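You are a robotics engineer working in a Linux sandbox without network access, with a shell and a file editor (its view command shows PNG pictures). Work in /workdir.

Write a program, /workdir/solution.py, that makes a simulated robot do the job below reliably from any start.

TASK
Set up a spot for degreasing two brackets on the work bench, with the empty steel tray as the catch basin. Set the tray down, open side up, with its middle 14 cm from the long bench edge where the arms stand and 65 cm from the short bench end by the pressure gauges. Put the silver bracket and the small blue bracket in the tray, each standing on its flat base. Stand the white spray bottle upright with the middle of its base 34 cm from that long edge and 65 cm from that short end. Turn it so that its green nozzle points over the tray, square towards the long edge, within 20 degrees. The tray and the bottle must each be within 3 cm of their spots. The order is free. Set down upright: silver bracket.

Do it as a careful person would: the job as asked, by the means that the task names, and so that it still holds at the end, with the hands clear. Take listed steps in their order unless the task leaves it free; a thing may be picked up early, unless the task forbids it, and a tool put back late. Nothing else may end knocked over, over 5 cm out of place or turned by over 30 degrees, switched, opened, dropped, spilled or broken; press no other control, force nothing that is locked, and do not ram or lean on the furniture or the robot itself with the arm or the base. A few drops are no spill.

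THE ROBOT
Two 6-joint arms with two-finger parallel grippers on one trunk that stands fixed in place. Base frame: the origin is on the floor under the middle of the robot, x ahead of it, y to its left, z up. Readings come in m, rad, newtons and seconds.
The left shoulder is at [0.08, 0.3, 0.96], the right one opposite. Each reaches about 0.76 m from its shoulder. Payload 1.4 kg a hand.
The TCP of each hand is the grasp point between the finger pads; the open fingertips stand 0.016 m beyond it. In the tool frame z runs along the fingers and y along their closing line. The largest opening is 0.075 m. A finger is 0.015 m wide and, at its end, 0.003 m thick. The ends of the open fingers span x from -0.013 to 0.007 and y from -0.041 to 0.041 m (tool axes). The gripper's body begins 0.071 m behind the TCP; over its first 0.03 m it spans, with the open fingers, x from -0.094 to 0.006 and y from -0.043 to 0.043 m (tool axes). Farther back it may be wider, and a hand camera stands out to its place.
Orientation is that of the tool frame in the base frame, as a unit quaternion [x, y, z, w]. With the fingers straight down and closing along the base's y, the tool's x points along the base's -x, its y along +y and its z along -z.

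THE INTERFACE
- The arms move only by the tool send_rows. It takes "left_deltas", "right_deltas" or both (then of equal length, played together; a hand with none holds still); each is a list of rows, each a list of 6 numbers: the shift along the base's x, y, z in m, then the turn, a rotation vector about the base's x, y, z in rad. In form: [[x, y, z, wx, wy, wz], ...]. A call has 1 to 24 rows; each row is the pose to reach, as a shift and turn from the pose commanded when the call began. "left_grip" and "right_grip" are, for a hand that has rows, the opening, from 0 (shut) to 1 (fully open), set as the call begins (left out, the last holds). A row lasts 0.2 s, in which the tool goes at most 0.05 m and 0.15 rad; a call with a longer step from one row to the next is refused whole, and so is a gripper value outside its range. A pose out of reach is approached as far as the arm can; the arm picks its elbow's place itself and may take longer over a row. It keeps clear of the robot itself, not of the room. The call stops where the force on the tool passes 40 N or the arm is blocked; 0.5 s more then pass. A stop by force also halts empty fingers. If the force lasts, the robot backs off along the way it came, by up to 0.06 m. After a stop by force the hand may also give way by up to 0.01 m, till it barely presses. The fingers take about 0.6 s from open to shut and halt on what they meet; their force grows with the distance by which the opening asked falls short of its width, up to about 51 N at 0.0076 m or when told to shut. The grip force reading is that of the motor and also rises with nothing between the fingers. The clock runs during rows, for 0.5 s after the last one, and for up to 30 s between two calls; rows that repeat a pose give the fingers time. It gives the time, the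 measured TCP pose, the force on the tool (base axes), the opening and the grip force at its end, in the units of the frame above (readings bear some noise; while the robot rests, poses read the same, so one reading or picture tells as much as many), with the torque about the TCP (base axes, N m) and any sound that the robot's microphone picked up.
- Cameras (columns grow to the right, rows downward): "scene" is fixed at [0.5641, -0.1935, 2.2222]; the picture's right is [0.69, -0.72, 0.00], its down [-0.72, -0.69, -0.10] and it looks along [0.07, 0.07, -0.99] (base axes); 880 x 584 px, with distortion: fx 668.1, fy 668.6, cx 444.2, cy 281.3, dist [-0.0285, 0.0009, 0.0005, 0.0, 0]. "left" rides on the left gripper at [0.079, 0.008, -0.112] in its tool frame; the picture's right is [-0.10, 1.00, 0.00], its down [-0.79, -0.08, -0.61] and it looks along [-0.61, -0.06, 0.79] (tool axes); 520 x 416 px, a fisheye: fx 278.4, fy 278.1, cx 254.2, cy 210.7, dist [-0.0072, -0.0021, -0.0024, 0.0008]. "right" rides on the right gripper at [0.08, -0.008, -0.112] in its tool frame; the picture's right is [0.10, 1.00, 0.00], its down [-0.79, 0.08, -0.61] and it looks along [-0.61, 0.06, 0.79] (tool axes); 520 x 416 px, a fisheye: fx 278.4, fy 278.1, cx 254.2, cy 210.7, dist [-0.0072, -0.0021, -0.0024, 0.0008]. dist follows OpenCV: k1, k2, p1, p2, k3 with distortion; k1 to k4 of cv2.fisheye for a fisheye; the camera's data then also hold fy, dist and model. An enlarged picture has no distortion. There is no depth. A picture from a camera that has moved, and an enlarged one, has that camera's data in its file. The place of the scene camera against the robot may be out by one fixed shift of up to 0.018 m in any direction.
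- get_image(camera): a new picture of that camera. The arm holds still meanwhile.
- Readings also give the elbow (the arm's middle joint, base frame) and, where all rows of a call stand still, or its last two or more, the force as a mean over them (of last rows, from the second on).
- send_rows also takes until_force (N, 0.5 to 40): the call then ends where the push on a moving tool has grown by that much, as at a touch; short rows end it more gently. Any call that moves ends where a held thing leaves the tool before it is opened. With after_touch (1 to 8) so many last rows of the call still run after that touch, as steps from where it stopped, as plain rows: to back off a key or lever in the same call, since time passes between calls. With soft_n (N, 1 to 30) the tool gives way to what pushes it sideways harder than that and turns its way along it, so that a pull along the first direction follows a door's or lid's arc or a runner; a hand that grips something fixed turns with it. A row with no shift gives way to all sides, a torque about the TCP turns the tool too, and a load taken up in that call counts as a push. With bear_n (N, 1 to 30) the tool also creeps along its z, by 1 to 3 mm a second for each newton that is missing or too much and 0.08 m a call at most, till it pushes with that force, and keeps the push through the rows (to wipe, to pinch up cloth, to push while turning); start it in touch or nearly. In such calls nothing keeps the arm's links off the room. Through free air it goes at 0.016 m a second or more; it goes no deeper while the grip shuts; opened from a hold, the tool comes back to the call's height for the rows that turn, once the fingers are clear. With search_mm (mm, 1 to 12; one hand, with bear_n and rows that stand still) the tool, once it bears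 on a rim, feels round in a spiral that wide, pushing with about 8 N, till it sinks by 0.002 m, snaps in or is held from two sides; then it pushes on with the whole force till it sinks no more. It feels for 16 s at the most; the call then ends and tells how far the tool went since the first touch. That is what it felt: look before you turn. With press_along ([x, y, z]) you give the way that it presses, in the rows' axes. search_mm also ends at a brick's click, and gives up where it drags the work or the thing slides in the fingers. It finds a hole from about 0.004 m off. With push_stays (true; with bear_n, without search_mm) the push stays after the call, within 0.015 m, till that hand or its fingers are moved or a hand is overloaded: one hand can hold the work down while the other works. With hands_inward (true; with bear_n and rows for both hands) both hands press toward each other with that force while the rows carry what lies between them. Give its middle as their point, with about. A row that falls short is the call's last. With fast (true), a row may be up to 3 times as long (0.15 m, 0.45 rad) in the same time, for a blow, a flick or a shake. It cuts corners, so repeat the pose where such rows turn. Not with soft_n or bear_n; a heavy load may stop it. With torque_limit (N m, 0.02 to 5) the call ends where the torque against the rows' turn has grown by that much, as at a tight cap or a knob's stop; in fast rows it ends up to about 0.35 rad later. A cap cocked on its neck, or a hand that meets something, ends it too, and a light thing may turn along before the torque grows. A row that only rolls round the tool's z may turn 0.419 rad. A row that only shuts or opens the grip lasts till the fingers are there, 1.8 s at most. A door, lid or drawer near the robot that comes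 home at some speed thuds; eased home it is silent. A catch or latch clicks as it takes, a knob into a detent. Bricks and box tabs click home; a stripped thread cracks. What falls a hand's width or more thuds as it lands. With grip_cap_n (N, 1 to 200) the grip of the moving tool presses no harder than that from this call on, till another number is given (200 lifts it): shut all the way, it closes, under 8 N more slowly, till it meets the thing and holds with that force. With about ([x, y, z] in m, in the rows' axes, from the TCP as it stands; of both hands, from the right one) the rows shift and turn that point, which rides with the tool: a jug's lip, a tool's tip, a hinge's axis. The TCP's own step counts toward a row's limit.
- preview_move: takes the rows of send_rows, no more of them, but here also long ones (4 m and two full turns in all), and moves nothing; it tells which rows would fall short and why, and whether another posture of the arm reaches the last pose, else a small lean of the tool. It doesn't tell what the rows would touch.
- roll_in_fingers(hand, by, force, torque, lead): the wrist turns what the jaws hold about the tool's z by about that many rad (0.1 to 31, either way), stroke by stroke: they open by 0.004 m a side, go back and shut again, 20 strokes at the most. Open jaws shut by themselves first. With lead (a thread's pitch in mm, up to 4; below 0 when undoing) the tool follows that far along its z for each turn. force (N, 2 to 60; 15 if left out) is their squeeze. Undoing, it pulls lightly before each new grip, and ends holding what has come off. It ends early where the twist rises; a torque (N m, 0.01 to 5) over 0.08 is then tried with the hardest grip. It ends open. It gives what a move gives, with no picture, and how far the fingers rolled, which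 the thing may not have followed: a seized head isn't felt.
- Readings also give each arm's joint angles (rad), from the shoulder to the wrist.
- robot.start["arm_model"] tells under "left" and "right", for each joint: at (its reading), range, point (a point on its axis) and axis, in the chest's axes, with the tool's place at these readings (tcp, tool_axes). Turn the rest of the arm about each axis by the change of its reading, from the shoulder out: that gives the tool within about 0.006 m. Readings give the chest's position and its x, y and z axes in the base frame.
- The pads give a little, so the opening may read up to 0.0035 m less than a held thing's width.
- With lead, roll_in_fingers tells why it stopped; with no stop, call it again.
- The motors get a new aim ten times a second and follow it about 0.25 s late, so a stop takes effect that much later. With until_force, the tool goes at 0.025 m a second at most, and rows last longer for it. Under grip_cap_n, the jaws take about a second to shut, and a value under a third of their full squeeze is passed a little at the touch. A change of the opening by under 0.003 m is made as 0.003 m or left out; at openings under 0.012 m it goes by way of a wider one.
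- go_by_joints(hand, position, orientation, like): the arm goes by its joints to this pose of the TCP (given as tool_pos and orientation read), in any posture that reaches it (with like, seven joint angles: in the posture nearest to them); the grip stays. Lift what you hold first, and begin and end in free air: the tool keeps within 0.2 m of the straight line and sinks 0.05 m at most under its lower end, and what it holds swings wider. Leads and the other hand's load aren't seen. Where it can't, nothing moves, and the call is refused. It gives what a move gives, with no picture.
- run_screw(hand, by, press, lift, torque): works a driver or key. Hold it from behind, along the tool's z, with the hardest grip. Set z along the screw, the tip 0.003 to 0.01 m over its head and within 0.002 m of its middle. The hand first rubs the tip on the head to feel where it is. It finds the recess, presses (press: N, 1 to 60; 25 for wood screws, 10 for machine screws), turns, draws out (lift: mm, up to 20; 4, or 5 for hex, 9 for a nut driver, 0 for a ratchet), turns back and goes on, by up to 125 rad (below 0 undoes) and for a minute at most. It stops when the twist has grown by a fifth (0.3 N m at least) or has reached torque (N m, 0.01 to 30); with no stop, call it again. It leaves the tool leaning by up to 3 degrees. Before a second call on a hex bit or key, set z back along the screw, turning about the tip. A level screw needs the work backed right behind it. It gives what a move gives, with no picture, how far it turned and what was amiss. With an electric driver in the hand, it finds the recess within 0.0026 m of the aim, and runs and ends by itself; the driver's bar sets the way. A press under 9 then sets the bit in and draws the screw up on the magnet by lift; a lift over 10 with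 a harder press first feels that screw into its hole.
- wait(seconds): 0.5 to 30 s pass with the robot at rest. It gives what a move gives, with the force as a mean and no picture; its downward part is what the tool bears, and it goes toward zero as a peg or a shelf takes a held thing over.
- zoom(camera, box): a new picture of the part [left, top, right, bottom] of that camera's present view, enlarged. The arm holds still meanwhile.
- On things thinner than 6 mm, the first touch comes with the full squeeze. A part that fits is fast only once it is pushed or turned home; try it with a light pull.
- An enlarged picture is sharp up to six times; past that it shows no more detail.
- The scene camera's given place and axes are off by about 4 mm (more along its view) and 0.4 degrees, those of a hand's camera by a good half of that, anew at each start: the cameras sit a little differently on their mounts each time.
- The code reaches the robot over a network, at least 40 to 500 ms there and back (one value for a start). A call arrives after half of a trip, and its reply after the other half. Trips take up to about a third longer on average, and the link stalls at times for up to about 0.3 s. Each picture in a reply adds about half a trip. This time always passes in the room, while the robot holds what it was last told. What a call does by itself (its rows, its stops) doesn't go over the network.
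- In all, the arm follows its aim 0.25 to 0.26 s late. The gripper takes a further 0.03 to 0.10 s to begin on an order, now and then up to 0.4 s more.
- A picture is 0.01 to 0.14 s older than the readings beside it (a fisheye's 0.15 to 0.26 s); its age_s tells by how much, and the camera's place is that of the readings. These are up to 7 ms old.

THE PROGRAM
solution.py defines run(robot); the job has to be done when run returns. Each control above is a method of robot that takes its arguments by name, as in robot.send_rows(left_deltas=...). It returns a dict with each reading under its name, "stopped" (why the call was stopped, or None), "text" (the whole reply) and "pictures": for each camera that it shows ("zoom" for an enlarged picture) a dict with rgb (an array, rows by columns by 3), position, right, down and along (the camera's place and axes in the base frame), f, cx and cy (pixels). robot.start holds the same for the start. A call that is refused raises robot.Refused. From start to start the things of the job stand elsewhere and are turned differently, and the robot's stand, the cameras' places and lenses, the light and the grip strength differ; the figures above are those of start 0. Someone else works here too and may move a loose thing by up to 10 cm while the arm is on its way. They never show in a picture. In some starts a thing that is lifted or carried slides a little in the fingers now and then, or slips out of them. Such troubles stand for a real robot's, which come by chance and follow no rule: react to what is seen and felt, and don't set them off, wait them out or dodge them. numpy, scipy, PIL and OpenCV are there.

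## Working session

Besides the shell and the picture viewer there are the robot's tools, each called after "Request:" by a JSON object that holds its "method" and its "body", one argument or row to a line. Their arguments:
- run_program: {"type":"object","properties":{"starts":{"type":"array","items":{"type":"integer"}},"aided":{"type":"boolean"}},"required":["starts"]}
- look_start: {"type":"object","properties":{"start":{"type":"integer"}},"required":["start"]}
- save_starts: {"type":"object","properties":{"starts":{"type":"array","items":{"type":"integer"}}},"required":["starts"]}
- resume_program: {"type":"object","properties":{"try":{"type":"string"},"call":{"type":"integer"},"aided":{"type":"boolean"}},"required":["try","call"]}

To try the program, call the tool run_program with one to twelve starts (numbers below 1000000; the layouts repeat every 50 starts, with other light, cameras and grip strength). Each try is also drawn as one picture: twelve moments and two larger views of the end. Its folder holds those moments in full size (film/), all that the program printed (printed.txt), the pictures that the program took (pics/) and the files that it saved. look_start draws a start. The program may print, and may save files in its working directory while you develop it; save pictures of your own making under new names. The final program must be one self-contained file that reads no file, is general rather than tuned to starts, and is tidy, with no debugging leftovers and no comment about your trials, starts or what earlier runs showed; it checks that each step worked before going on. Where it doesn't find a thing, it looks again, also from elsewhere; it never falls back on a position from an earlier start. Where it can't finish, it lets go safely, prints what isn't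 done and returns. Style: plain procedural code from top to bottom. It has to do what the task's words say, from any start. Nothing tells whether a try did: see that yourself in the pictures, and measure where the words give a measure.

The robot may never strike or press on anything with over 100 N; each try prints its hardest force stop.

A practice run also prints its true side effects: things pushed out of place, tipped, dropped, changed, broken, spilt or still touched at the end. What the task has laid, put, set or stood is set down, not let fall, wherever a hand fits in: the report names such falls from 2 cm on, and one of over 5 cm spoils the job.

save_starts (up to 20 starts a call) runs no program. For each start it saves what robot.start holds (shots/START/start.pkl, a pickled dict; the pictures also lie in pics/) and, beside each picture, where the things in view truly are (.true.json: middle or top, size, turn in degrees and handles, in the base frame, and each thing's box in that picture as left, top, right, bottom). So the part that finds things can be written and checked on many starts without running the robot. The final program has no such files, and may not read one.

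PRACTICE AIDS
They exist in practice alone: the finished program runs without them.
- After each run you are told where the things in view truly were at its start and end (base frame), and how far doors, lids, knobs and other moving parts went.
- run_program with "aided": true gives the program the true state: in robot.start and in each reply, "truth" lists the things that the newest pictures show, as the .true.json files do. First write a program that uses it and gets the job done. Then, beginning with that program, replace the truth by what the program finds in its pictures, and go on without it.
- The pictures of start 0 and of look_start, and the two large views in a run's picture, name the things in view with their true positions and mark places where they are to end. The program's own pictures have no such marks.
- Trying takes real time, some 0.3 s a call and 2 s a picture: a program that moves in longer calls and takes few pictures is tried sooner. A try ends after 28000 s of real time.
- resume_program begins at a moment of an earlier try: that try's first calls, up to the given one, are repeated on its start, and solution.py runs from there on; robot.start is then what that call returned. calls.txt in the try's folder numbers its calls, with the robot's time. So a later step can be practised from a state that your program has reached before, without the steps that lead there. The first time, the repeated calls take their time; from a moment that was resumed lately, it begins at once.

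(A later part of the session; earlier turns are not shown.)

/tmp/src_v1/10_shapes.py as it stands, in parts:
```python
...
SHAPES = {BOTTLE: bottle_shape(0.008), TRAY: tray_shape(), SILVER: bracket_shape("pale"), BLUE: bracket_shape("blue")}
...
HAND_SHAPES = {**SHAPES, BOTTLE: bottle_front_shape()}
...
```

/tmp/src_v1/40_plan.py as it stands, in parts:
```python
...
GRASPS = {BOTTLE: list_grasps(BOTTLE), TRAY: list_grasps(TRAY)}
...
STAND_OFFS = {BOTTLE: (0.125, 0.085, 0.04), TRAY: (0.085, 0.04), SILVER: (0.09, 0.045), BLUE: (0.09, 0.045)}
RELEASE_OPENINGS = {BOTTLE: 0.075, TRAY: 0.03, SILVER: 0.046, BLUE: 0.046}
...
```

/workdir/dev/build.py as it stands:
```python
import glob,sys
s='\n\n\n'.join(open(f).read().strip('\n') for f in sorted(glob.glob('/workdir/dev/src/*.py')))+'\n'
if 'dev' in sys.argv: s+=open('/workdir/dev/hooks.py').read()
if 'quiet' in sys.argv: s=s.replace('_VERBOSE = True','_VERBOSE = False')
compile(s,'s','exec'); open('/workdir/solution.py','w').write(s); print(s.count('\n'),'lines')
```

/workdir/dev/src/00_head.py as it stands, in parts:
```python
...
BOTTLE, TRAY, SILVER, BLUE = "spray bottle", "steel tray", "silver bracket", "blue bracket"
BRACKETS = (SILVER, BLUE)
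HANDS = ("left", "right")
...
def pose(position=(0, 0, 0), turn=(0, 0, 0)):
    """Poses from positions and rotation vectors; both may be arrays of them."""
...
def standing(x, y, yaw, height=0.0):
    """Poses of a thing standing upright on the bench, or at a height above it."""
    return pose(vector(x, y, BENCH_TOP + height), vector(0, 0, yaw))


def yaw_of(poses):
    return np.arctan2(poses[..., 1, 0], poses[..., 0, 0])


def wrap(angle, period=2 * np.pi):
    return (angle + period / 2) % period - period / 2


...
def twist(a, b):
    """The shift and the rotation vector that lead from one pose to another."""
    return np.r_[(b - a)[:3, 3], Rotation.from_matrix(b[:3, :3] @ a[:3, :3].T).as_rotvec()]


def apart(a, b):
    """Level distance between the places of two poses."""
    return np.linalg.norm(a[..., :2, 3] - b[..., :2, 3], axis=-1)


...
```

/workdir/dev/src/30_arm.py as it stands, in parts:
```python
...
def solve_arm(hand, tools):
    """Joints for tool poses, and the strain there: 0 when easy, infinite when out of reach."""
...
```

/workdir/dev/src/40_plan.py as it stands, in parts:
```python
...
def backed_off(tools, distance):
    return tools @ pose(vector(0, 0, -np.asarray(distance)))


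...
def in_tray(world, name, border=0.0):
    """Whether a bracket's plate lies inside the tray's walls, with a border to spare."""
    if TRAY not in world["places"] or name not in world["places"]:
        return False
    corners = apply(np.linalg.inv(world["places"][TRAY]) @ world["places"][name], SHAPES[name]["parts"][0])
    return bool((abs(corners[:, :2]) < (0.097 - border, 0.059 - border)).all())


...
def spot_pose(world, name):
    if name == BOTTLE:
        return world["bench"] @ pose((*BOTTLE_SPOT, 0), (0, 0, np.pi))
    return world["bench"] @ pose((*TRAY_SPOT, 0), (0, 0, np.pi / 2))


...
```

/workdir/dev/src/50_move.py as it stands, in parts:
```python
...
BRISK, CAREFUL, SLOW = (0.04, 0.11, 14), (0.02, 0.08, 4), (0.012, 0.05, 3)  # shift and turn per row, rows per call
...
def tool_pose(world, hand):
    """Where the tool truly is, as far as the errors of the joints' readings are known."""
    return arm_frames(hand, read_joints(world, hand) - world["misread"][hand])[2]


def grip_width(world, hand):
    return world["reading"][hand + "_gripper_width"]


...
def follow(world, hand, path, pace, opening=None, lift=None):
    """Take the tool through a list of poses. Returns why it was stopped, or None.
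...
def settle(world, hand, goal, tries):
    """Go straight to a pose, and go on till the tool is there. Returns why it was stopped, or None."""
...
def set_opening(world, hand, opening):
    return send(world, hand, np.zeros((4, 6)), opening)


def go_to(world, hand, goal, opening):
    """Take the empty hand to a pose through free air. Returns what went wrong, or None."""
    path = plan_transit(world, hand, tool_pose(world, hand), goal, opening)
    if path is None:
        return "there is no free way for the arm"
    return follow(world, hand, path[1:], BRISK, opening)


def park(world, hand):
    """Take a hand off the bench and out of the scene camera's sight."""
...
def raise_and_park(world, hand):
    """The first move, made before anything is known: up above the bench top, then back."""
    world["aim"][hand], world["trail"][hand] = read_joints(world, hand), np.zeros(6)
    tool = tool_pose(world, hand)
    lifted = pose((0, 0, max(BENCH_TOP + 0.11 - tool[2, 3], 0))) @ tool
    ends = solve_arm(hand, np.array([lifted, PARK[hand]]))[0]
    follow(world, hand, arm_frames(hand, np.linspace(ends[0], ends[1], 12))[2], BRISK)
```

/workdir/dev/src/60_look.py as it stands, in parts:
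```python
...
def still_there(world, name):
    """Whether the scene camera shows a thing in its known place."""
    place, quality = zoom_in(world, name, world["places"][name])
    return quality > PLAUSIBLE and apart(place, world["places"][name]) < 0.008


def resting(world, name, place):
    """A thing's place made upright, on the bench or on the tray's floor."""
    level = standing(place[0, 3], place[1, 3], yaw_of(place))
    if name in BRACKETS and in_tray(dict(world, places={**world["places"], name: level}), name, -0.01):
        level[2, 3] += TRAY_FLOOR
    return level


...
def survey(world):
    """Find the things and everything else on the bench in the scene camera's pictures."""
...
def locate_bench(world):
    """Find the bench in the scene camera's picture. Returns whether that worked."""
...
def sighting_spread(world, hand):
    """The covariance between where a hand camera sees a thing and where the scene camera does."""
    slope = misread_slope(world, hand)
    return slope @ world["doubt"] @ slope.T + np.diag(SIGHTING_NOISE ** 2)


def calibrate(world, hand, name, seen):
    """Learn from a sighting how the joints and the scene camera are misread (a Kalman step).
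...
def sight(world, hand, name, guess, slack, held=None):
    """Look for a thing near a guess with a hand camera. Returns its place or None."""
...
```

```bash
cd /workdir/dev; cat > src/70_job.py <<'E'
# ---------------------------------------------------------------- picking up and setting down

HELD_WIDTHS = {BOTTLE: (0.022, 0.037), TRAY: (0.0008, 0.012), SILVER: (0.022, 0.036), BLUE: (0.022, 0.036)}
BOTTLE_LIFT = 4.0  # newtons; the full bottle's whole weight would bend the arm too far, so it skims the bench


def goal_anchor(world, name):
    return world["places"][TRAY] if name in BRACKETS and TRAY in world["places"] else spot_pose(world, name)


def holds(world, hand, name):
    return HELD_WIDTHS[name][0] < grip_width(world, hand) < HELD_WIDTHS[name][1]


def pick_up(world, plan):
    """Home in on a thing and shut the fingers on it. Returns what went wrong, or None."""
    name, hand, grasp = plan["name"], plan["hand"], plan["grasp"]
    stand_offs = STAND_OFFS[name]
    trouble = go_to(world, hand, backed_off(world["places"][name] @ grasp, stand_offs[0]), plan["opening"])
    if trouble:
        return trouble
    seen = sight(world, hand, name, world["places"][name], 1.2 * np.sqrt(np.diag(sighting_spread(world, hand))))
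    if seen is None or (apart(seen, world["places"][name]) > 0.015 and not plan["repeated"] and not still_there(world, name)):
        return "the hand camera doesn't show it where it was"
    seen = calibrate(world, hand, name, seen)
    for stand_off, next_off in zip(stand_offs, stand_offs[1:]):
        if np.isinf(solve_arm(hand, seen @ grasp)[1]):
            return "it is out of reach"
        trouble = settle(world, hand, backed_off(seen @ grasp, stand_off), 1) or follow(world, hand, [backed_off(seen @ grasp, next_off)], CAREFUL)
        if trouble:
            return trouble
        seen = sight(world, hand, name, seen, SIGHTING_NOISE)
        if seen is None:
            return "it has moved"
        seen = calibrate(world, hand, name, seen)
    trouble = settle(world, hand, backed_off(seen @ grasp, stand_offs[-1] - 0.005), 1) or settle(world, hand, seen @ grasp, 3)
    if trouble:
        return trouble
    if np.linalg.norm(twist(tool_pose(world, hand), seen @ grasp)[:3]) > 0.01:
        return "the hand doesn't get there"
    set_opening(world, hand, 0)
    return None if holds(world, hand, name) else "the fingers missed it"


def tray_is_there(world, hand, name):
    """Whether the tray still lies where it was, under the held bracket."""
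    if still_there(world, TRAY):
        return True
    seen = sight(world, hand, TRAY, world["places"][TRAY], SIGHTING_NOISE, name)
    return seen is not None and apart(seen, world["places"][TRAY]) < 0.015


def carry(world, plan):
    """Carry the held thing to its target and set it down; in trouble, take it back. Returns what went wrong, or None."""
    name, hand, hold = plan["name"], plan["hand"], plan["hold"]
    lift = BOTTLE_LIFT if name == BOTTLE else None
    start = tool_pose(world, hand) @ np.linalg.inv(hold)
    target = goal_anchor(world, name) @ plan["offset"]
    path = plan["path"].copy()
    path[:, :2, 3] += np.linspace((start - path[0])[:2, 3], (target - path[-1])[:2, 3], len(path))
    trouble = follow(world, hand, path[:1] @ hold, SLOW, lift=lift)
    if not trouble and name != BOTTLE:
        trouble = settle(world, hand, path[0] @ hold, 3)
    trouble = trouble or follow(world, hand, path[1:] @ hold, CAREFUL, lift=lift)
    world["places"][name] = tool_pose(world, hand) @ np.linalg.inv(hold)
    if not trouble and name in BRACKETS and plan["final"] and not plan["repeated"] and not tray_is_there(world, hand, name):
        trouble = "the tray isn't where it was"
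    if trouble and holds(world, hand, name):
        reached, target = apart(path, world["places"][name]).argmin(), start
        follow(world, hand, path[reached::-1] @ hold, CAREFUL, lift=lift)
    if holds(world, hand, name):
        set_down(world, hand, target @ hold, lift)
    world["places"][name] = resting(world, name, tool_pose(world, hand) @ np.linalg.inv(hold))
    return trouble


def set_down(world, hand, goal, lift):
    """Bring the held thing down at a pose of the tool until the bench or the tray bears it."""
    if lift:
        short = twist(tool_pose(world, hand), goal)[:3] * (1, 1, 0)
        follow(world, hand, [pose(short) @ goal], SLOW, lift=lift)
    elif not settle(world, hand, pose((0, 0, 0.01)) @ goal, 2):
        stalls = 0
        for _ in range(10):
            height = tool_pose(world, hand)[2, 3]
            if stalls == 2 or follow(world, hand, [pose((0, 0, height - 0.005 - goal[2, 3])) @ goal], SLOW):
                break
            stalls = stalls + 1 if height - tool_pose(world, hand)[2, 3] < 0.002 else 0
    follow(world, hand, [tool_pose(world, hand)], SLOW, lift=0.0)


def let_go(world, plan):
    """Open the fingers, back off the way the hand came and park it."""
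    name, hand = plan["name"], plan["hand"]
    if grip_width(world, hand) < RELEASE_OPENINGS[name] - 0.008:
        set_opening(world, hand, RELEASE_OPENINGS[name])
    tool = tool_pose(world, hand)
    if apart(tool, world["places"][name]) < SHAPES[name]["radius"] + 0.05:
        lifted = pose((0, 0, 0 if name == BOTTLE else 0.022)) @ tool
        follow(world, hand, [lifted, backed_off(lifted, STAND_OFFS[name][0] - 0.03 * (name != BOTTLE))], CAREFUL)
    park(world, hand)


# ---------------------------------------------------------------- the job

MOST_CYCLES = 14


def is_done(world, name):
    if name not in world["places"]:
        return False
    if name in BRACKETS:
        return in_tray(world, name)
    place, spot = world["places"][name], spot_pose(world, name)
    limit = 0.018 if world["moves"][name] < 4 else 0.026
    return apart(place, spot) < limit + 0.006 * (name == BOTTLE) and (name == TRAY or abs(wrap(yaw_of(place) - yaw_of(spot))) < np.radians(14))


def run(robot):
    world = {"robot": robot, "reading": robot.start, "aim": {}, "trail": {}, "misread": dict.fromkeys(HANDS, np.zeros(6)),
             "doubt": FIRST_DOUBT, "correction": np.eye(4), "places": {}, "moves": dict.fromkeys(SHAPES, 0)}
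    for hand in HANDS:
        raise_and_park(world, hand)
    if not locate_bench(world):
        print("Nothing is done: the bench wasn't found.")
        return
    failures, last_failed = [], None
    for cycle in range(MOST_CYCLES + 1):
        survey(world)
        undone = [name for name in SHAPES if not is_done(world, name)]
        if not undone or cycle == MOST_CYCLES:
            break
        plan = plan_next(world, undone, failures, world["moves"])
        if plan is None:
            break
        name = plan["name"]
        plan["offset"], plan["repeated"] = np.linalg.inv(goal_anchor(world, name)) @ plan["target"], name == last_failed
        trouble = pick_up(world, plan) or carry(world, plan)
        let_go(world, plan)
        last_failed = name if trouble else None
        if trouble:
            print(f"The {name} wasn't set down as planned: {trouble}.")
            failures.append(plan)
            world["doubt"] = world["doubt"] + 0.15 * FIRST_DOUBT
        else:
            world["moves"][name] += 1
    print("Not done: " + ", ".join(undone) + "." if undone else "The job is done.")
E
cat > hooks.py <<'E'


# ======================= DEV HOOKS =======================
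import pickle as _pk, time as _tm, traceback as _tb, builtins as _bi
np.set_printoptions(precision=3, suppress=True, linewidth=200)
_TN = {BOTTLE: 'spray bottle', TRAY: 'steel parts tray', SILVER: 'plain bracket', BLUE: 'small blue bracket'}
_L = {'calls': [], 'fits': [], 'n': 0, 'truth': {}, 'surveys': [], 'text': [], 'brief': []}
def _log(*a): _L['text'].append(' '.join(map(str, a)))
def print(*a): _log(*a); _L['brief'].append(f"#{_L['n']} " + ' '.join(map(str, a)))
def _true(n):
    t = _L['truth'].get(_TN[n])
    if t is None: return None
    c = t['centre']; a = np.radians(t.get('yaw', 0))
    if n == BOTTLE: return standing(c[0]+.003*np.cos(a), c[1]+.003*np.sin(a), a+np.pi, c[2]-1.035)
    return standing(c[0], c[1], a, c[2]-.9-SHAPES[n]['height']/2)
def _err(n, p):
    t = _true(n)
    if t is None: return ''
    return f"err {((p-t)[:3,3]*1000).round().astype(int)} {np.degrees(wrap(yaw_of(p)-yaw_of(t),SHAPES[n]['period'])):.0f}deg"
class _Proxy:
    def __init__(s, r):
        s._r = r; s.start = r.start; s.Refused = r.Refused
        for t in r.start.get('truth') or []: _L['truth'][t['name']] = t
    def __getattr__(s, k):
        f = getattr(s._r, k)
        def g(**kw):
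            r = f(**kw); _L['n'] += 1
            _L['calls'].append((k, kw, {a: b for a, b in r.items() if a != 'pictures'}))
            if k == 'send_rows':
                h = 'left' if 'left_deltas' in kw else 'right'; d = np.array(kw[h+'_deltas'])
                oor = [r[a][-40:] for a in r if 'reach' in a]; snd = [l for l in r['text'].split('\n') if 'sound' in l or 'hear' in l]
                _log(f"      #{_L['n']} t{r['time_s']} {h[0]} n{len(d)} d{(d[-1,:3]*1000).round()} -> {(np.array(r[h+'_tool_pos'])*1000).round()} F{r[h+'_contact_force']} w{r[h+'_gripper_width']}", r['stopped'] or '', oor or '', snd or '')
                if snd: print('SOUND', snd)
            for t in r.get('truth') or []:
                o = _L['truth'].get(t['name'])
                if o and 'centre' in t and 'tilt' in t and 'spacer' not in t['name'] and (np.linalg.norm(np.subtract(o['centre'], t['centre'])) > .002 or o['tilt'] != t['tilt'] or abs(o['yaw'] - t['yaw']) > 1):
                    _log(f"        TRUE #{_L['n']} {t['name']} {t['centre']} yaw{t['yaw']} tilt{t['tilt']} foot{t['foot_top_z'][0]} moved {(np.subtract(t['centre'], o['centre'])*1000).round()} {t['yaw']-o['yaw']}")
                _L['truth'][t['name']] = t
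            return r
        return g
def _pack(view):
    v = {k: view[k] for k in ('position','right','down','along','f','cx','cy','fy','dist','model') if k in view}
    v['jpg'] = cv2.imencode('.jpg', view['rgb'], [1, 97])[1]; v['openpng'] = cv2.imencode('.png', view['open'])[1]
    return v
_search_near = search_near
def search_near(shape, view, guess, *a, **k):
    t0 = _tm.process_time(); r = _search_near(shape, view, guess, *a, **k); p, q = r[:2]
    name = ([n for n in SHAPES if shape is SHAPES[n] or shape is HAND_SHAPES[n]] + [None])[0]
    kind = 'hand' if view.get('model') == 'fisheye' else 'zoom'
    _L['fits'].append(dict(n=_L['n'], kind=kind, name=name, view=_pack(view), guess=guess, args=a, kw=k, place=p, q=q, true=name and _true(name), truth=dict(_L['truth'])))
    _log(f"    fit{len(_L['fits'])-1} #{_L['n']} {kind} {str(name)[:6]} q{q:.2f} at {p[:3,3]} d{((p-guess)[:3,3]*1000).round().astype(int)} tilt{np.degrees(p[:2,2]).round(1)} {name and _err(name,p)} {_tm.process_time()-t0:.1f}s")
    return r
_plan_next = plan_next
def plan_next(world, undone, *a):
    t0 = _tm.process_time(); p = _plan_next(world, undone, *a)
    _L['surveys'].append({k: v for k, v in world.items() if k not in ('robot', 'reading', 'scene')} | {'places': dict(world['places']), 'moves': dict(world['moves']), 'undone': undone, 'scene': _pack(world['scene']), 'plan': p, 'n': _L['n']})
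    if p is None: print('PLAN none', undone)
    else:
        G = p['grasp']
        print(f"{p['name'][:6]} {p['hand'][0]} {'FIN' if p['final'] else 'rel'} c{p['cost']:.0f} p{-np.degrees(np.arctan2(G[2,0],-G[2,2])):.0f} h{(p['path'][:,2,3].max()-.9)*1000:.0f}")
        _log(f"PLAN g{GRASPS[p['name']]['costs'][p['index']]:.1f} to {p['target'][:2,3]} {np.degrees(yaw_of(p['target'])):.0f} {_tm.process_time()-t0:.1f}s")
    return p
def _trace(fn):
    f = globals()[fn]
    def g(*a, **k):
        _log('  ', fn, f"#{_L['n']}")
        r = f(*a, **k)
        if fn == 'calibrate': _log('     misread', np.degrees(a[0]['misread'][a[1]]).round(1), 'bench', a[0]['bench'][:2, 3])
        if fn == 'let_go': _log('     placed', _err(a[1]['name'], goal_anchor(a[0], a[1]['name']) @ a[1]['offset']))
        return r
    globals()[fn] = g
for _f in ('pick_up', 'carry', 'set_down', 'let_go', 'survey', 'calibrate'): _trace(_f)
_run = run
def run(robot):
    try: _run(_Proxy(robot))
    except Exception: print(_tb.format_exc())
    finally:
        _pk.dump(_L, open('log.pkl', 'wb')); open('log.txt', 'w').write('\n'.join(_L['text'])); _bi.print(' | '.join(_L['brief']))
E
python build.py dev; (OMP_NUM_THREADS=1 python t_plan.py $(seq 0 19) > p1.txt 2>&1 &  OMP_NUM_THREADS=1 python t_plan.py $(seq 20 39) > p2.txt 2>&1; wait); cat p1.txt p2.txt | sed 's/ y-\?[0-9]*//g; s/spray/B/g; s/steel/T/g; s/silve/S/g; s/blue /U/g; s/ FIN//g'
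```

```text
1435 lines
0 B:R c0.3 p100 g0.0 h0 | T:L c3.4 p50 g2.3 h42 | U:R c2.1 p52 g0.4 h42 | S:L rel c7.4 p-36 g1.4 h16 | S:R c1.6 p24 g0.0 h42 5s
1 B:R c0.3 p100 g0.0 h0 | S:L rel c9.3 p24 g0.0 h16 | U:R rel c13.4 p52 g3.9 h16 | T:L c3.4 p50 g2.3 h16 | U:R c1.2 p12 g0.0 h42 | S:L c1.5 p52 g0.4 h42 8s
2 B:R c0.3 p100 g0.0 h0 | T:L c3.7 p50 g2.3 h42 | U:R c2.3 p45 g0.3 h42 | S:L rel c5.6 p24 g0.0 h16 | S:R c1.5 p24 g0.0 h42 5s
3 B:R c0.3 p100 g0.0 h0 | T:L c2.1 p35 g1.6 h16 | U:L c1.9 p52 g0.4 h42 | S:L c2.3 p52 g0.4 h56 5s
4 B:R c0.3 p100 g0.0 h0 | T:L c7.4 p54 g2.8 h42 | U:R c1.7 p52 g0.4 h42 | S:L rel c5.7 p35 g0.1 h16 | S:R c1.5 p24 g0.0 h42 5s
5 B:R c2.5 p106 g0.1 h0 | S:R rel c12.3 p57 g4.0 h16 | T:L rel c10.2 p50 g2.3 h16 | T:R c2.1 p35 g1.6 h16 | S:R c1.2 p35 g0.1 h42 | U:L rel c13.3 p57 g5.5 h16 | U:R c1.1 p35 g0.1 h42 5s
6 B:R c0.3 p100 g0.0 h0 | T:L c2.5 p50 g1.9 h16 | U:L c1.5 p52 g0.4 h42 | S:L c5.9 p57 g0.5 h56 4s
7 B:R c3.2 p100 g0.0 h0 | S:R rel c16.0 p57 g6.4 h16 | U:R rel c13.0 p52 g3.9 h56 | T:L rel c9.6 p50 g1.9 h16 | T:R c2.2 p44 g1.8 h16 | S:R c1.3 p35 g0.1 h42 | U:R c1.0 p45 g0.3 h42 7s
8 B:R c0.3 p100 g0.0 h0 | T:L c7.2 p54 g2.8 h75 | S:L c0.9 p35 g0.1 h42 | U:L c4.7 p45 g2.5 h56 6s
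9 B:R c0.3 p100 g0.0 h0 | U:R rel c10.3 p52 g2.6 h16 | T:L c7.4 p54 g2.8 h42 | U:R c0.9 p24 g0.0 h42 | S:L rel c7.0 p35 g1.0 h16 | S:R c0.9 p24 g0.0 h42 9s
10 B:R c2.5 p106 g0.1 h0 | T:L rel c11.2 p50 g1.9 h75 | T:R c2.1 p35 g1.6 h16 | S:L rel c6.0 p45 g0.3 h16 | S:R c1.0 p35 g0.1 h42 | U:L rel c10.6 p52 g2.6 h16 | U:R c1.1 p35 g0.1 h42 7s
11 B:R c0.3 p100 g0.0 h0 | T:L c7.8 p50 g2.7 h16 | S:R c1.3 p35 g0.1 h42 | U:R c4.8 p52 g1.3 h42 4s
12 B:R c0.3 p100 g0.0 h0 | T:L c3.7 p50 g2.3 h42 | S:L c2.7 p52 g0.4 h42 | U:R c6.4 p52 g2.6 h42 3s
13 B:R c0.3 p100 g0.0 h0 | T:L c7.2 p54 g2.8 h42 | U:R c1.0 p45 g0.3 h42 | S:L rel c5.8 p35 g0.1 h16 | S:R c1.5 p24 g0.0 h42 4s
14 B:R c0.3 p100 g0.0 h0 | T:L c7.4 p54 g2.8 h42 | U:L rel c7.5 p35 g0.1 h16 | U:R c1.0 p24 g0.0 h42 | S:R c7.9 p52 g3.9 h42 5s
15 B:R c0.3 p100 g0.0 h0 | T:L c3.1 p50 g1.9 h16 | U:L c0.9 p35 g0.1 h42 | S:L c2.0 p45 g0.3 h56 4s
16 B:R c0.3 p100 g0.0 h0 | T:L c2.5 p50 g1.9 h16 | S:R c1.3 p35 g0.1 h42 | U:R c3.2 p52 g0.4 h56 3s
17 B:R c2.5 p106 g0.1 h0 | U:R rel c14.9 p57 g6.0 h16 | T:L rel c10.0 p50 g2.3 h16 | T:R c2.1 p35 g1.6 h16 | U:R c1.3 p35 g0.1 h42 | S:L rel c7.2 p45 g1.1 h16 | S:R c1.5 p45 g0.3 h42 5s
18 B:R c0.3 p100 g0.0 h0 | U:L rel c7.8 p45 g1.1 h16 | T:L rel c9.0 p50 g1.9 h16 | T:R c1.9 p12 g0.9 h16 | U:R c1.4 p35 g0.1 h42 | S:L rel c5.7 p35 g0.1 h16 | S:R c0.8 p24 g0.0 h42 7s
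19 B:R c0.3 p100 g0.0 h0 | T:L c5.0 p50 g1.9 h75 | S:R c1.1 p45 g0.3 h42 | U:R c2.5 p52 g0.4 h56 6s
20 B:R c0.5 p94 g0.0 h0 | U:R rel c5.7 p45 g0.3 h16 | T:R c5.3 p54 g2.8 h16 | U:R c0.9 p24 g0.0 h42 | S:L rel c5.7 p35 g0.1 h16 | S:R c2.0 p24 g0.0 h42 10s
21 B:R c0.3 p100 g0.0 h0 | T:L c7.3 p54 g2.8 h42 | U:R c0.8 p24 g0.0 h42 | S:L rel c8.6 p35 g2.3 h16 | S:R c1.5 p24 g0.0 h42 4s
22 B:R c0.3 p100 g0.0 h0 | T:L c4.6 p35 g2.4 h16 | S:R c1.3 p45 g0.3 h42 | U:L rel c13.6 p12 g3.5 h56 | U:R c1.5 p35 g0.1 h42 4s
23 B:R c2.6 p106 g0.1 h0 | U:R rel c16.1 p57 g7.3 h16 | T:L rel c10.2 p50 g2.3 h16 | T:R c2.1 p35 g1.6 h16 | U:R c1.2 p35 g0.1 h42 | S:L rel c8.9 p45 g2.5 h16 | S:R c1.5 p45 g0.3 h42 6s
24 B:R c0.3 p100 g0.0 h0 | T:R c6.0 p54 g2.8 h42 | S:R c1.4 p45 g0.3 h42 | U:R c4.9 p52 g2.6 h42 2s
25 B:R c0.3 p100 g0.0 h0 | T:L c4.1 p50 g1.9 h75 | U:L c1.4 p45 g0.3 h42 | S:L c5.9 p57 g0.5 h56 5s
26 B:R c0.4 p100 g0.0 h0 | U:R rel c5.7 p35 g0.1 h16 | T:R c4.6 p54 g2.8 h16 | U:R c0.9 p24 g0.0 h42 | S:R c2.6 p52 g0.4 h56 6s
27 B:R c0.3 p100 g0.0 h0 | S:R rel c6.3 p45 g0.3 h16 | U:L rel c7.0 p24 g0.0 h16 | T:L c3.1 p50 g1.9 h16 | S:R c1.1 p24 g0.0 h42 | U:L c1.6 p52 g0.4 h42 10s
28 B:R c0.3 p100 g0.0 h0 | T:L c8.4 p54 g2.8 h75 | U:L rel c5.6 p45 g0.3 h16 | U:R c0.9 p24 g0.0 h42 | S:L rel c5.8 p35 g0.1 h16 | S:R c2.0 p24 g0.0 h42 8s
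29 B:R c0.3 p100 g0.0 h0 | T:L c3.3 p44 g2.2 h42 | U:L c1.7 p45 g0.3 h42 | S:L c7.5 p52 g0.4 h42 4s
30 B:R c0.3 p100 g0.0 h0 | T:L c4.9 p50 g2.3 h42 | S:R c2.4 p35 g0.1 h42 | U:R c4.6 p52 g1.3 h42 5s
31 B:R c0.4 p100 g0.0 h0 | S:R rel c6.0 p35 g0.1 h16 | U:R rel c5.9 p24 g0.0 h16 | T:L rel c12.5 p54 g2.8 h16 | T:R c1.0 p0 g0.3 h16 | S:R c0.8 p24 g0.0 h42 | U:R c1.0 p24 g0.0 h42 9s
32 B:R c0.3 p100 g0.0 h0 | T:L c3.5 p50 g2.3 h42 | U:R c1.2 p35 g0.1 h42 | S:L c1.7 p52 g0.4 h42 3s
33 B:R c0.3 p100 g0.0 h0 | U:R rel c13.9 p57 g5.7 h16 | T:L rel c9.0 p44 g1.8 h16 | T:R c2.0 p24 g1.5 h16 | U:R c0.9 p24 g0.0 h42 | S:L c5.4 p57 g0.5 h42 5s
34 B:R c2.2 p94 g1.4 h0 | T:R c8.7 p54 g2.8 h75 | U:R c0.9 p24 g0.0 h42 | S:R c4.6 p52 g2.6 h42 9s
35 B:R c0.3 p100 g0.0 h0 | S:R rel c6.1 p45 g0.3 h16 | U:R rel c5.7 p35 g0.1 h16 | T:R c8.0 p57 g3.0 h16 | U:R c1.1 p24 g0.0 h42 | S:R c2.0 p35 g0.1 h56 11s
36 B:R c2.6 p106 g0.1 h0 | T:L rel c10.1 p50 g1.9 h42 | T:R c2.1 p35 g1.6 h16 | S:L rel c6.4 p45 g0.3 h16 | S:R c1.0 p35 g0.1 h42 | U:R c7.7 p57 g4.4 h42 4s
37 B:R c0.3 p100 g0.0 h0 | T:L c7.2 p54 g2.8 h16 | U:R c1.0 p35 g0.1 h42 | S:L rel c5.7 p35 g0.1 h16 | S:R c1.5 p24 g0.0 h42 4s
38 B:R c0.5 p94 g0.0 h0 | T:L c9.4 p54 g2.8 h16 | U:R c1.1 p24 g0.0 h42 | S:L rel c5.5 p35 g0.1 h16 | S:R c1.6 p24 g0.0 h42 7s
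39 B:R c0.3 p100 g0.0 h0 | T:R c7.7 p57 g3.0 h16 | U:R c2.2 p52 g1.3 h42 | S:L rel c5.6 p35 g0.1 h16 | S:R c1.8 p24 g0.0 h42 4s
```

Request:
{"method": "run_program", "body": {
  "starts": [0,1,5,20],
  "aided": true
}}

```text
start 0: the program ran to its end; ended at 311 s after 212 calls; force stops 0; side effects: none; picture: runs/009_start0/film.png
truly, at the start (base frame, m): steel parts tray middle [0.709, 0.271, 0.911], turned -90.0 degrees; work bench front top [0.51, 0.02, 0.9], turned -90.0 degrees; plain bracket middle [0.506, 0.311, 0.919], turned 83.0 degrees; parts tray top [0.709, 0.271, 0.903], turned -90.0 degrees; small blue bracket middle [0.41, 0.221, 0.919], turned -102.0 degrees; spray bottle middle [0.479, 0.105, 1.035], turned 50.0 degrees; work bench top [0.9, -0.33, 0.9], turned -90.0 degrees; spray bottle trigger middle [0.456, 0.077, 1.125], turned to -0.0 degrees (shut 0.0, open 20.0); hose offcut middle [0.625, 0.58, 0.905], turned -90.0 degrees
truly, at the end (base frame, m): steel parts tray middle [0.525, -0.14, 0.911], turned -90.0 degrees; work bench front top [0.51, 0.02, 0.9], turned -90.0 degrees; plain bracket middle [0.52, -0.159, 0.923], turned 0.0 degrees; parts tray top [0.525, -0.14, 0.903], turned -90.0 degrees; small blue bracket middle [0.522, -0.096, 0.923], turned -180.0 degrees; spray bottle middle [0.706, -0.134, 1.035], turned 1.0 degrees; work bench top [0.9, -0.33, 0.9], turned -90.0 degrees
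truly, parts that move: spray bottle trigger turns from 0 (shut) to 20 (open) degrees: -0 at the start, -0 to -0 on the way, -0 at the end; air vent button slides from 0 (shut) to 3 (open) mm: -0 at the start, -0 to -0 on the way, -0 at the end; air start button slides from 0 (shut) to 3 (open) mm: -0 at the start, -0 to -0 on the way, -0 at the end; lift platen slides from 0 (shut) to 100 (open) mm: 100 at the start, 100 to 100 on the way, 100 at the end; pusher slides from 0 (shut) to 112 (open) mm: 0 at the start, 0 to 0 on the way, 0 at the end; clamp jaw slides from 0 (shut) to 58 (open) mm: 0 at the start, 0 to 0 on the way, 0 at the end
#8 spray  r FIN c0 p100 h0 | #38 steel  l FIN c3 p50 h42 | #43 The steel tray wasn't set down as planned: the hand camera doesn't show it where it was. | #48 steel  l FIN c3 p35 h16 | #83 blue b r FIN c2 p52 h42 | #118 steel  r FIN c1 p24 h16 | #146 silver l rel c7 p-24 h16 | #182 silver r FIN c2 p24 h42 | #212 The job is done.

start 1: the program ran to its end; ended at 176 s after 120 calls; force stops 0; side effects: none; picture: runs/009_start1/film.png
truly, at the start (base frame, m): steel parts tray middle [0.622, 0.336, 0.911], turned -90.0 degrees; work bench front top [0.46, -0.03, 0.9], turned -90.0 degrees; plain bracket middle [0.508, 0.306, 0.919], turned 17.0 degrees; parts tray top [0.622, 0.336, 0.903], turned -90.0 degrees; small blue bracket middle [0.544, 0.141, 0.919], turned 108.0 degrees; spray bottle middle [0.514, -0.004, 1.035], turned 50.0 degrees; work bench top [0.85, -0.38, 0.9], turned -90.0 degrees; hose offcut middle [0.582, 0.53, 0.905], turned -90.0 degrees; spray bottle trigger middle [0.491, -0.032, 1.125], turned to -0.0 degrees (shut 0.0, open 20.0)
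truly, at the end (base frame, m): steel parts tray middle [0.482, -0.187, 0.911], turned -90.0 degrees; work bench front top [0.46, -0.03, 0.9], turned -90.0 degrees; plain bracket middle [0.508, 0.306, 0.919], turned 17.0 degrees; parts tray top [0.482, -0.187, 0.903], turned -90.0 degrees; small blue bracket middle [0.486, -0.144, 0.923], turned 150.0 degrees; spray bottle middle [0.664, -0.182, 1.035], turned 2.0 degrees; work bench top [0.85, -0.38, 0.9], turned -90.0 degrees; hose offcut middle [0.582, 0.53, 0.905], turned -90.0 degrees
truly, parts that move: spray bottle trigger turns from 0 (shut) to 20 (open) degrees: -0 at the start, -0 to -0 on the way, -0 at the end; air vent button slides from 0 (shut) to 3 (open) mm: -0 at the start, -0 to -0 on the way, -0 at the end; air start button slides from 0 (shut) to 3 (open) mm: -0 at the start, -0 to -0 on the way, -0 at the end; lift platen slides from 0 (shut) to 100 (open) mm: 100 at the start, 100 to 100 on the way, 100 at the end; pusher slides from 0 (shut) to 112 (open) mm: 0 at the start, 0 to 0 on the way, 0 at the end; clamp jaw slides from 0 (shut) to 58 (open) mm: 0 at the start, 0 to 0 on the way, 0 at the end; lift lever turns from -25 (shut) to 25 (open) degrees: 25 at the start, 25 to 25 on the way, 25 at the end; lift speed knob turns from 0 (shut) to 180 (open) degrees: 90 at the start, 90 to 90 on the way, 90 at the end
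#8 spray  r FIN c0 p100 h0 | #38 steel  l FIN c4 p44 h75 | #73 blue b l FIN c4 p52 h42 | #81 The blue bracket wasn't set down as planned: it has moved. | #87 blue b l FIN c2 p45 h42 | #120 PLAN none ['silver bracket'] | #120 Not done: silver bracket.

start 5: the program ran to its end; ended at 328 s after 249 calls; force stops 0; side effects: none; picture: runs/009_start5/film.png
truly, at the start (base frame, m): steel parts tray middle [0.705, 0.261, 0.911], turned -90.0 degrees; work bench front top [0.61, -0.08, 0.9], turned -90.0 degrees; plain bracket middle [0.535, 0.126, 0.919], turned -38.0 degrees; parts tray top [0.705, 0.261, 0.903], turned -90.0 degrees; small blue bracket middle [0.731, 0.116, 0.919], turned 11.0 degrees; spray bottle middle [0.548, 0.014, 1.035], turned 50.0 degrees; work bench top [1.0, -0.43, 0.9], turned -90.0 degrees; hose offcut middle [0.7, 0.48, 0.905], turned -90.0 degrees
truly, at the end (base frame, m): steel parts tray middle [0.623, -0.245, 0.911], turned -91.0 degrees; work bench front top [0.61, -0.08, 0.9], turned -90.0 degrees; plain bracket middle [0.624, -0.214, 0.923], turned -1.0 degrees; parts tray top [0.623, -0.245, 0.903], turned -91.0 degrees; small blue bracket middle [0.622, -0.289, 0.923], turned -1.0 degrees; spray bottle middle [0.812, -0.239, 1.035], turned 1.0 degrees; work bench top [1.0, -0.43, 0.9], turned -90.0 degrees
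truly, parts that move: spray bottle trigger turns from 0 (shut) to 20 (open) degrees: -0 at the start, -0 to -0 on the way, -0 at the end; air start button slides from 0 (shut) to 3 (open) mm: -0 at the start, -0 to -0 on the way, -0 at the end; air vent button slides from 0 (shut) to 3 (open) mm: -0 at the start, -0 to -0 on the way, -0 at the end; lift platen slides from 0 (shut) to 100 (open) mm: 100 at the start, 100 to 100 on the way, 100 at the end; pusher slides from 0 (shut) to 112 (open) mm: 0 at the start, 0 to 0 on the way, 0 at the end; clamp jaw slides from 0 (shut) to 58 (open) mm: 0 at the start, 0 to 0 on the way, 0 at the end
#8 spray  r FIN c1 p106 h0 | #36 silver r rel c12 p57 h16 | #71 steel  l rel c10 p50 h16 | #106 steel  r FIN c2 p35 h16 | #135 silver r FIN c1 p35 h42 | #142 The silver bracket wasn't set down as planned: it has moved. | #148 silver r FIN c1 p45 h42 | #179 blue b l rel c14 p57 h16 | #215 blue b r FIN c2 p35 h42 | #249 The job is done.

start 20: the program ran to its end; ended at 290 s after 198 calls; force stops 0; side effects: blue part tipped; picture: runs/009_start20/film.png
truly, at the start (base frame, m): steel parts tray middle [0.619, 0.156, 0.911], turned -90.0 degrees; work bench front top [0.46, -0.13, 0.9], turned -90.0 degrees; plain bracket middle [0.451, 0.241, 0.919], turned 110.0 degrees; parts tray top [0.619, 0.156, 0.903], turned -90.0 degrees; small blue bracket middle [0.58, -0.021, 0.919], turned 7.0 degrees; spray bottle middle [0.405, -0.122, 1.035], turned 50.0 degrees; work bench top [0.85, -0.48, 0.9], turned -90.0 degrees; hose offcut middle [0.593, 0.43, 0.905], turned -90.0 degrees; spray bottle trigger middle [0.382, -0.15, 1.125], turned to -0.0 degrees (shut 0.0, open 20.0)
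truly, at the end (base frame, m): steel parts tray middle [0.479, -0.29, 0.911], turned -90.0 degrees; work bench front top [0.46, -0.13, 0.9], turned -90.0 degrees; plain bracket middle [0.481, -0.254, 0.923], turned 0.0 degrees; parts tray top [0.479, -0.29, 0.903], turned -90.0 degrees; small blue bracket middle [0.49, -0.337, 0.918], turned 5.0 degrees; spray bottle middle [0.666, -0.284, 1.035], turned 2.0 degrees; work bench top [0.85, -0.48, 0.9], turned -90.0 degrees; spray bottle trigger middle [0.629, -0.285, 1.125], turned to -0.0 degrees (shut 0.0, open 20.0); hose offcut middle [0.593, 0.43, 0.905], turned -90.0 degrees
truly, parts that move: spray bottle trigger turns from 0 (shut) to 20 (open) degrees: -0 at the start, -0 to -0 on the way, -0 at the end; air vent button slides from 0 (shut) to 3 (open) mm: -0 at the start, -0 to -0 on the way, -0 at the end; air start button slides from 0 (shut) to 3 (open) mm: -0 at the start, -0 to -0 on the way, -0 at the end; lift platen slides from 0 (shut) to 100 (open) mm: 100 at the start, 100 to 100 on the way, 100 at the end; supply gauge needle turns from 0 (shut) to 270 (open) degrees: -0 at the start, -0 to -0 on the way, -0 at the end; line gauge needle turns from 0 (shut) to 270 (open) degrees: -0 at the start, -0 to -0 on the way, -0 at the end; pusher slides from 0 (shut) to 112 (open) mm: 0 at the start, 0 to 0 on the way, 0 at the end
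#8 spray  r FIN c0 p94 h0 | #35 blue b r rel c6 p45 h16 | #70 steel  r FIN c5 p54 h16 | #105 blue b r FIN c1 p24 h42 | #124 The blue bracket wasn't set down as planned: stopped in row 4 (right hand): the held thing left the tool; the commanded pose is now the measured one. | #130 silver l rel c6 p35 h16 | #162 silver r FIN c2 p24 h42 | #198 PLAN none ['blue bracket'] | #198 Not done: blue bracket.
```

```bash
cd /workdir/runs; sed -n '/#105 /,/^silver l/p' 009_start20/log.txt | cut -c1-190 | head -70
```

```text
    fit22 #105 zoom silver q0.80 at [0.447 0.242 0.9  ] d[0 0 0] tilt[ 0. -0.] err [-4  1  0] -0deg 0.8s
blue b r FIN c1 p24 h42
PLAN g0.0 to [ 0.474 -0.258] 0 2.4s
   pick_up #105
      #106 t159.1 r n8 d[ 221.  -50. -101.] -> [ 469. -468. 1016.] F[-6.8, 2.7, -3.4] w0.0683   
    fit23 #107 hand blue b q0.86 at [ 0.505 -0.471  0.895] d[-1 -4 -5] tilt[0.3 0.7] err [-5 -1 -5] 0deg 0.3s
   calibrate #107
     misread [ 0.1  0.  -0.8 -1.7 -0.1  2.5] bench [ 0.326 -0.943]
      #108 t160.8 r n2 d[ 5. -6. -6.] -> [ 476. -472. 1011.] F[-0.5, -0.3, 2.7] w0.0683   
      #109 t162.3 r n4 d[ 12.   3. -45.] -> [ 490. -471.  968.] F[0.3, -0.4, 2.0] w0.0683   
    fit24 #110 hand blue b q0.89 at [ 0.506 -0.47   0.895] d[ 2  0 -2] tilt[0.2 0.6] err [-4  0 -5] 1deg 0.4s
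   calibrate #110
     misread [ 0.1  0.1 -0.8 -1.9 -0.3  2.5] bench [ 0.326 -0.944]
      #111 t164.1 r n2 d[ 5. -1. -5.] -> [ 494. -472.  961.] F[2.4, -1.0, 2.2] w0.0683   
      #112 t165.4 r n3 d[  9.   0. -17.] -> [ 503. -473.  947.] F[-0.9, -0.1, 2.8] w0.0683   
      #113 t166.7 r n3 d[  8.   1. -20.] -> [ 510. -473.  926.] F[2.8, -1.5, 2.0] w0.0683   
      #114 t168.6 r n4 d[0. 0. 0.] -> [ 510. -473.  925.] F[-3.4, 1.2, 0.7] w0.0277   
   carry #114
      #115 t170.1 r n4 d[ 0. -2. 32.] -> [ 508. -471.  941.] F[-1.6, 0.4, -3.9] w0.0277   
        TRUE #115 small blue bracket [0.507, -0.467, 0.934] yaw2.0 tilt1 foot0.915 moved [-3.  3. 15.] 0.0
      #116 t171.2 r n2 d[ 2. -2.  6.] -> [ 511. -473.  952.] F[-2.6, 0.8, -2.7] w0.0277   
        TRUE #116 small blue bracket [0.511, -0.468, 0.945] yaw2.0 tilt1 foot0.925 moved [ 4. -1. 11.] 0.0
      #117 t172.3 r n2 d[-2.  1. -9.] -> [ 509. -472.  942.] F[6.2, -3.4, 0.4] w0.0277   
        TRUE #117 small blue bracket [0.509, -0.467, 0.935] yaw2.0 tilt1 foot0.916 moved [ -2.   1. -10.] 0.0
      #118 t173.4 r n2 d[ 2. -1. 10.] -> [ 511. -472.  950.] F[-6.7, 2.9, -4.6] w0.0277   
        TRUE #118 small blue bracket [0.511, -0.468, 0.943] yaw2.0 tilt1 foot0.924 moved [ 2. -1.  8.] 0.0
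      #119 t175.3 r n6 d[-10.  62.  22.] -> [ 502. -412.  970.] F[2.2, -1.8, -2.2] w0.0277   
        TRUE #119 small blue bracket [0.5, -0.411, 0.963] yaw1.0 tilt1 foot0.943 moved [-11.  57.  20.] -1.0
      #120 t177.2 r n4 d[-8. 58.  1.] -> [ 495. -354.  977.] F[-0.4, -0.5, -0.5] w0.0 stopped in row 4 (right hand): the held thing left the tool; the commanded pose is now the measured one 
        TRUE #120 small blue bracket [0.49, -0.337, 0.918] yaw5.0 tilt90 foot0.904 moved [-10.  74. -45.] 4.0
   let_go #120
      #121 t179.1 r n4 d[0. 0. 0.] -> [ 495. -354.  977.] F[0.2, 0.6, -0.2] w0.0464   
      #122 t180.6 r n4 d[-12.  -1.  51.] -> [ 484. -353. 1020.] F[0.7, 1.1, -1.6] w0.0464   
      #123 t181.9 r n3 d[-15.  -1.  33.] -> [ 469. -355. 1054.] F[-1.5, 1.2, -3.7] w0.0464   
      #124 t184.2 r n8 d[-214.  -63.   49.] -> [ 255. -417. 1113.] F[0.8, 1.2, 0.1] w0.0464   
     placed err [-17  79   5] -5deg
The blue bracket wasn't set down as planned: stopped in row 4 (right hand): the held thing left the tool; the commanded pose is now the measured one.
   survey #124
    fit25 #126 zoom spray  q0.74 at [ 0.662 -0.282  0.9  ] d[0 0 0] tilt[0. 0.] err [-7  2  0] -0deg 0.6s
    fit26 #127 zoom steel  q0.75 at [ 0.473 -0.288  0.9  ] d[0 0 0] tilt[ 0. -0.] err [-6  2  0] 0deg 0.4s
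    fit27 #128 zoom blue b q0.42 at [ 0.485 -0.339  0.904] d[-4 16  0] tilt[-0. -0.] err [-5 -2  5] 1deg 0.5s
    fit28 #129 zoom blue b q0.41 at [ 0.486 -0.339  0.904] d[1 1 0] tilt[-0. -0.] err [-4 -2  5] 0deg 0.6s
    fit29 #130 zoom silver q0.80 at [0.446 0.241 0.9  ] d[0 0 0] tilt[ 0. -0.] err [-5  0  0] -0deg 0.6s
silver l rel c6 p35 h16
```

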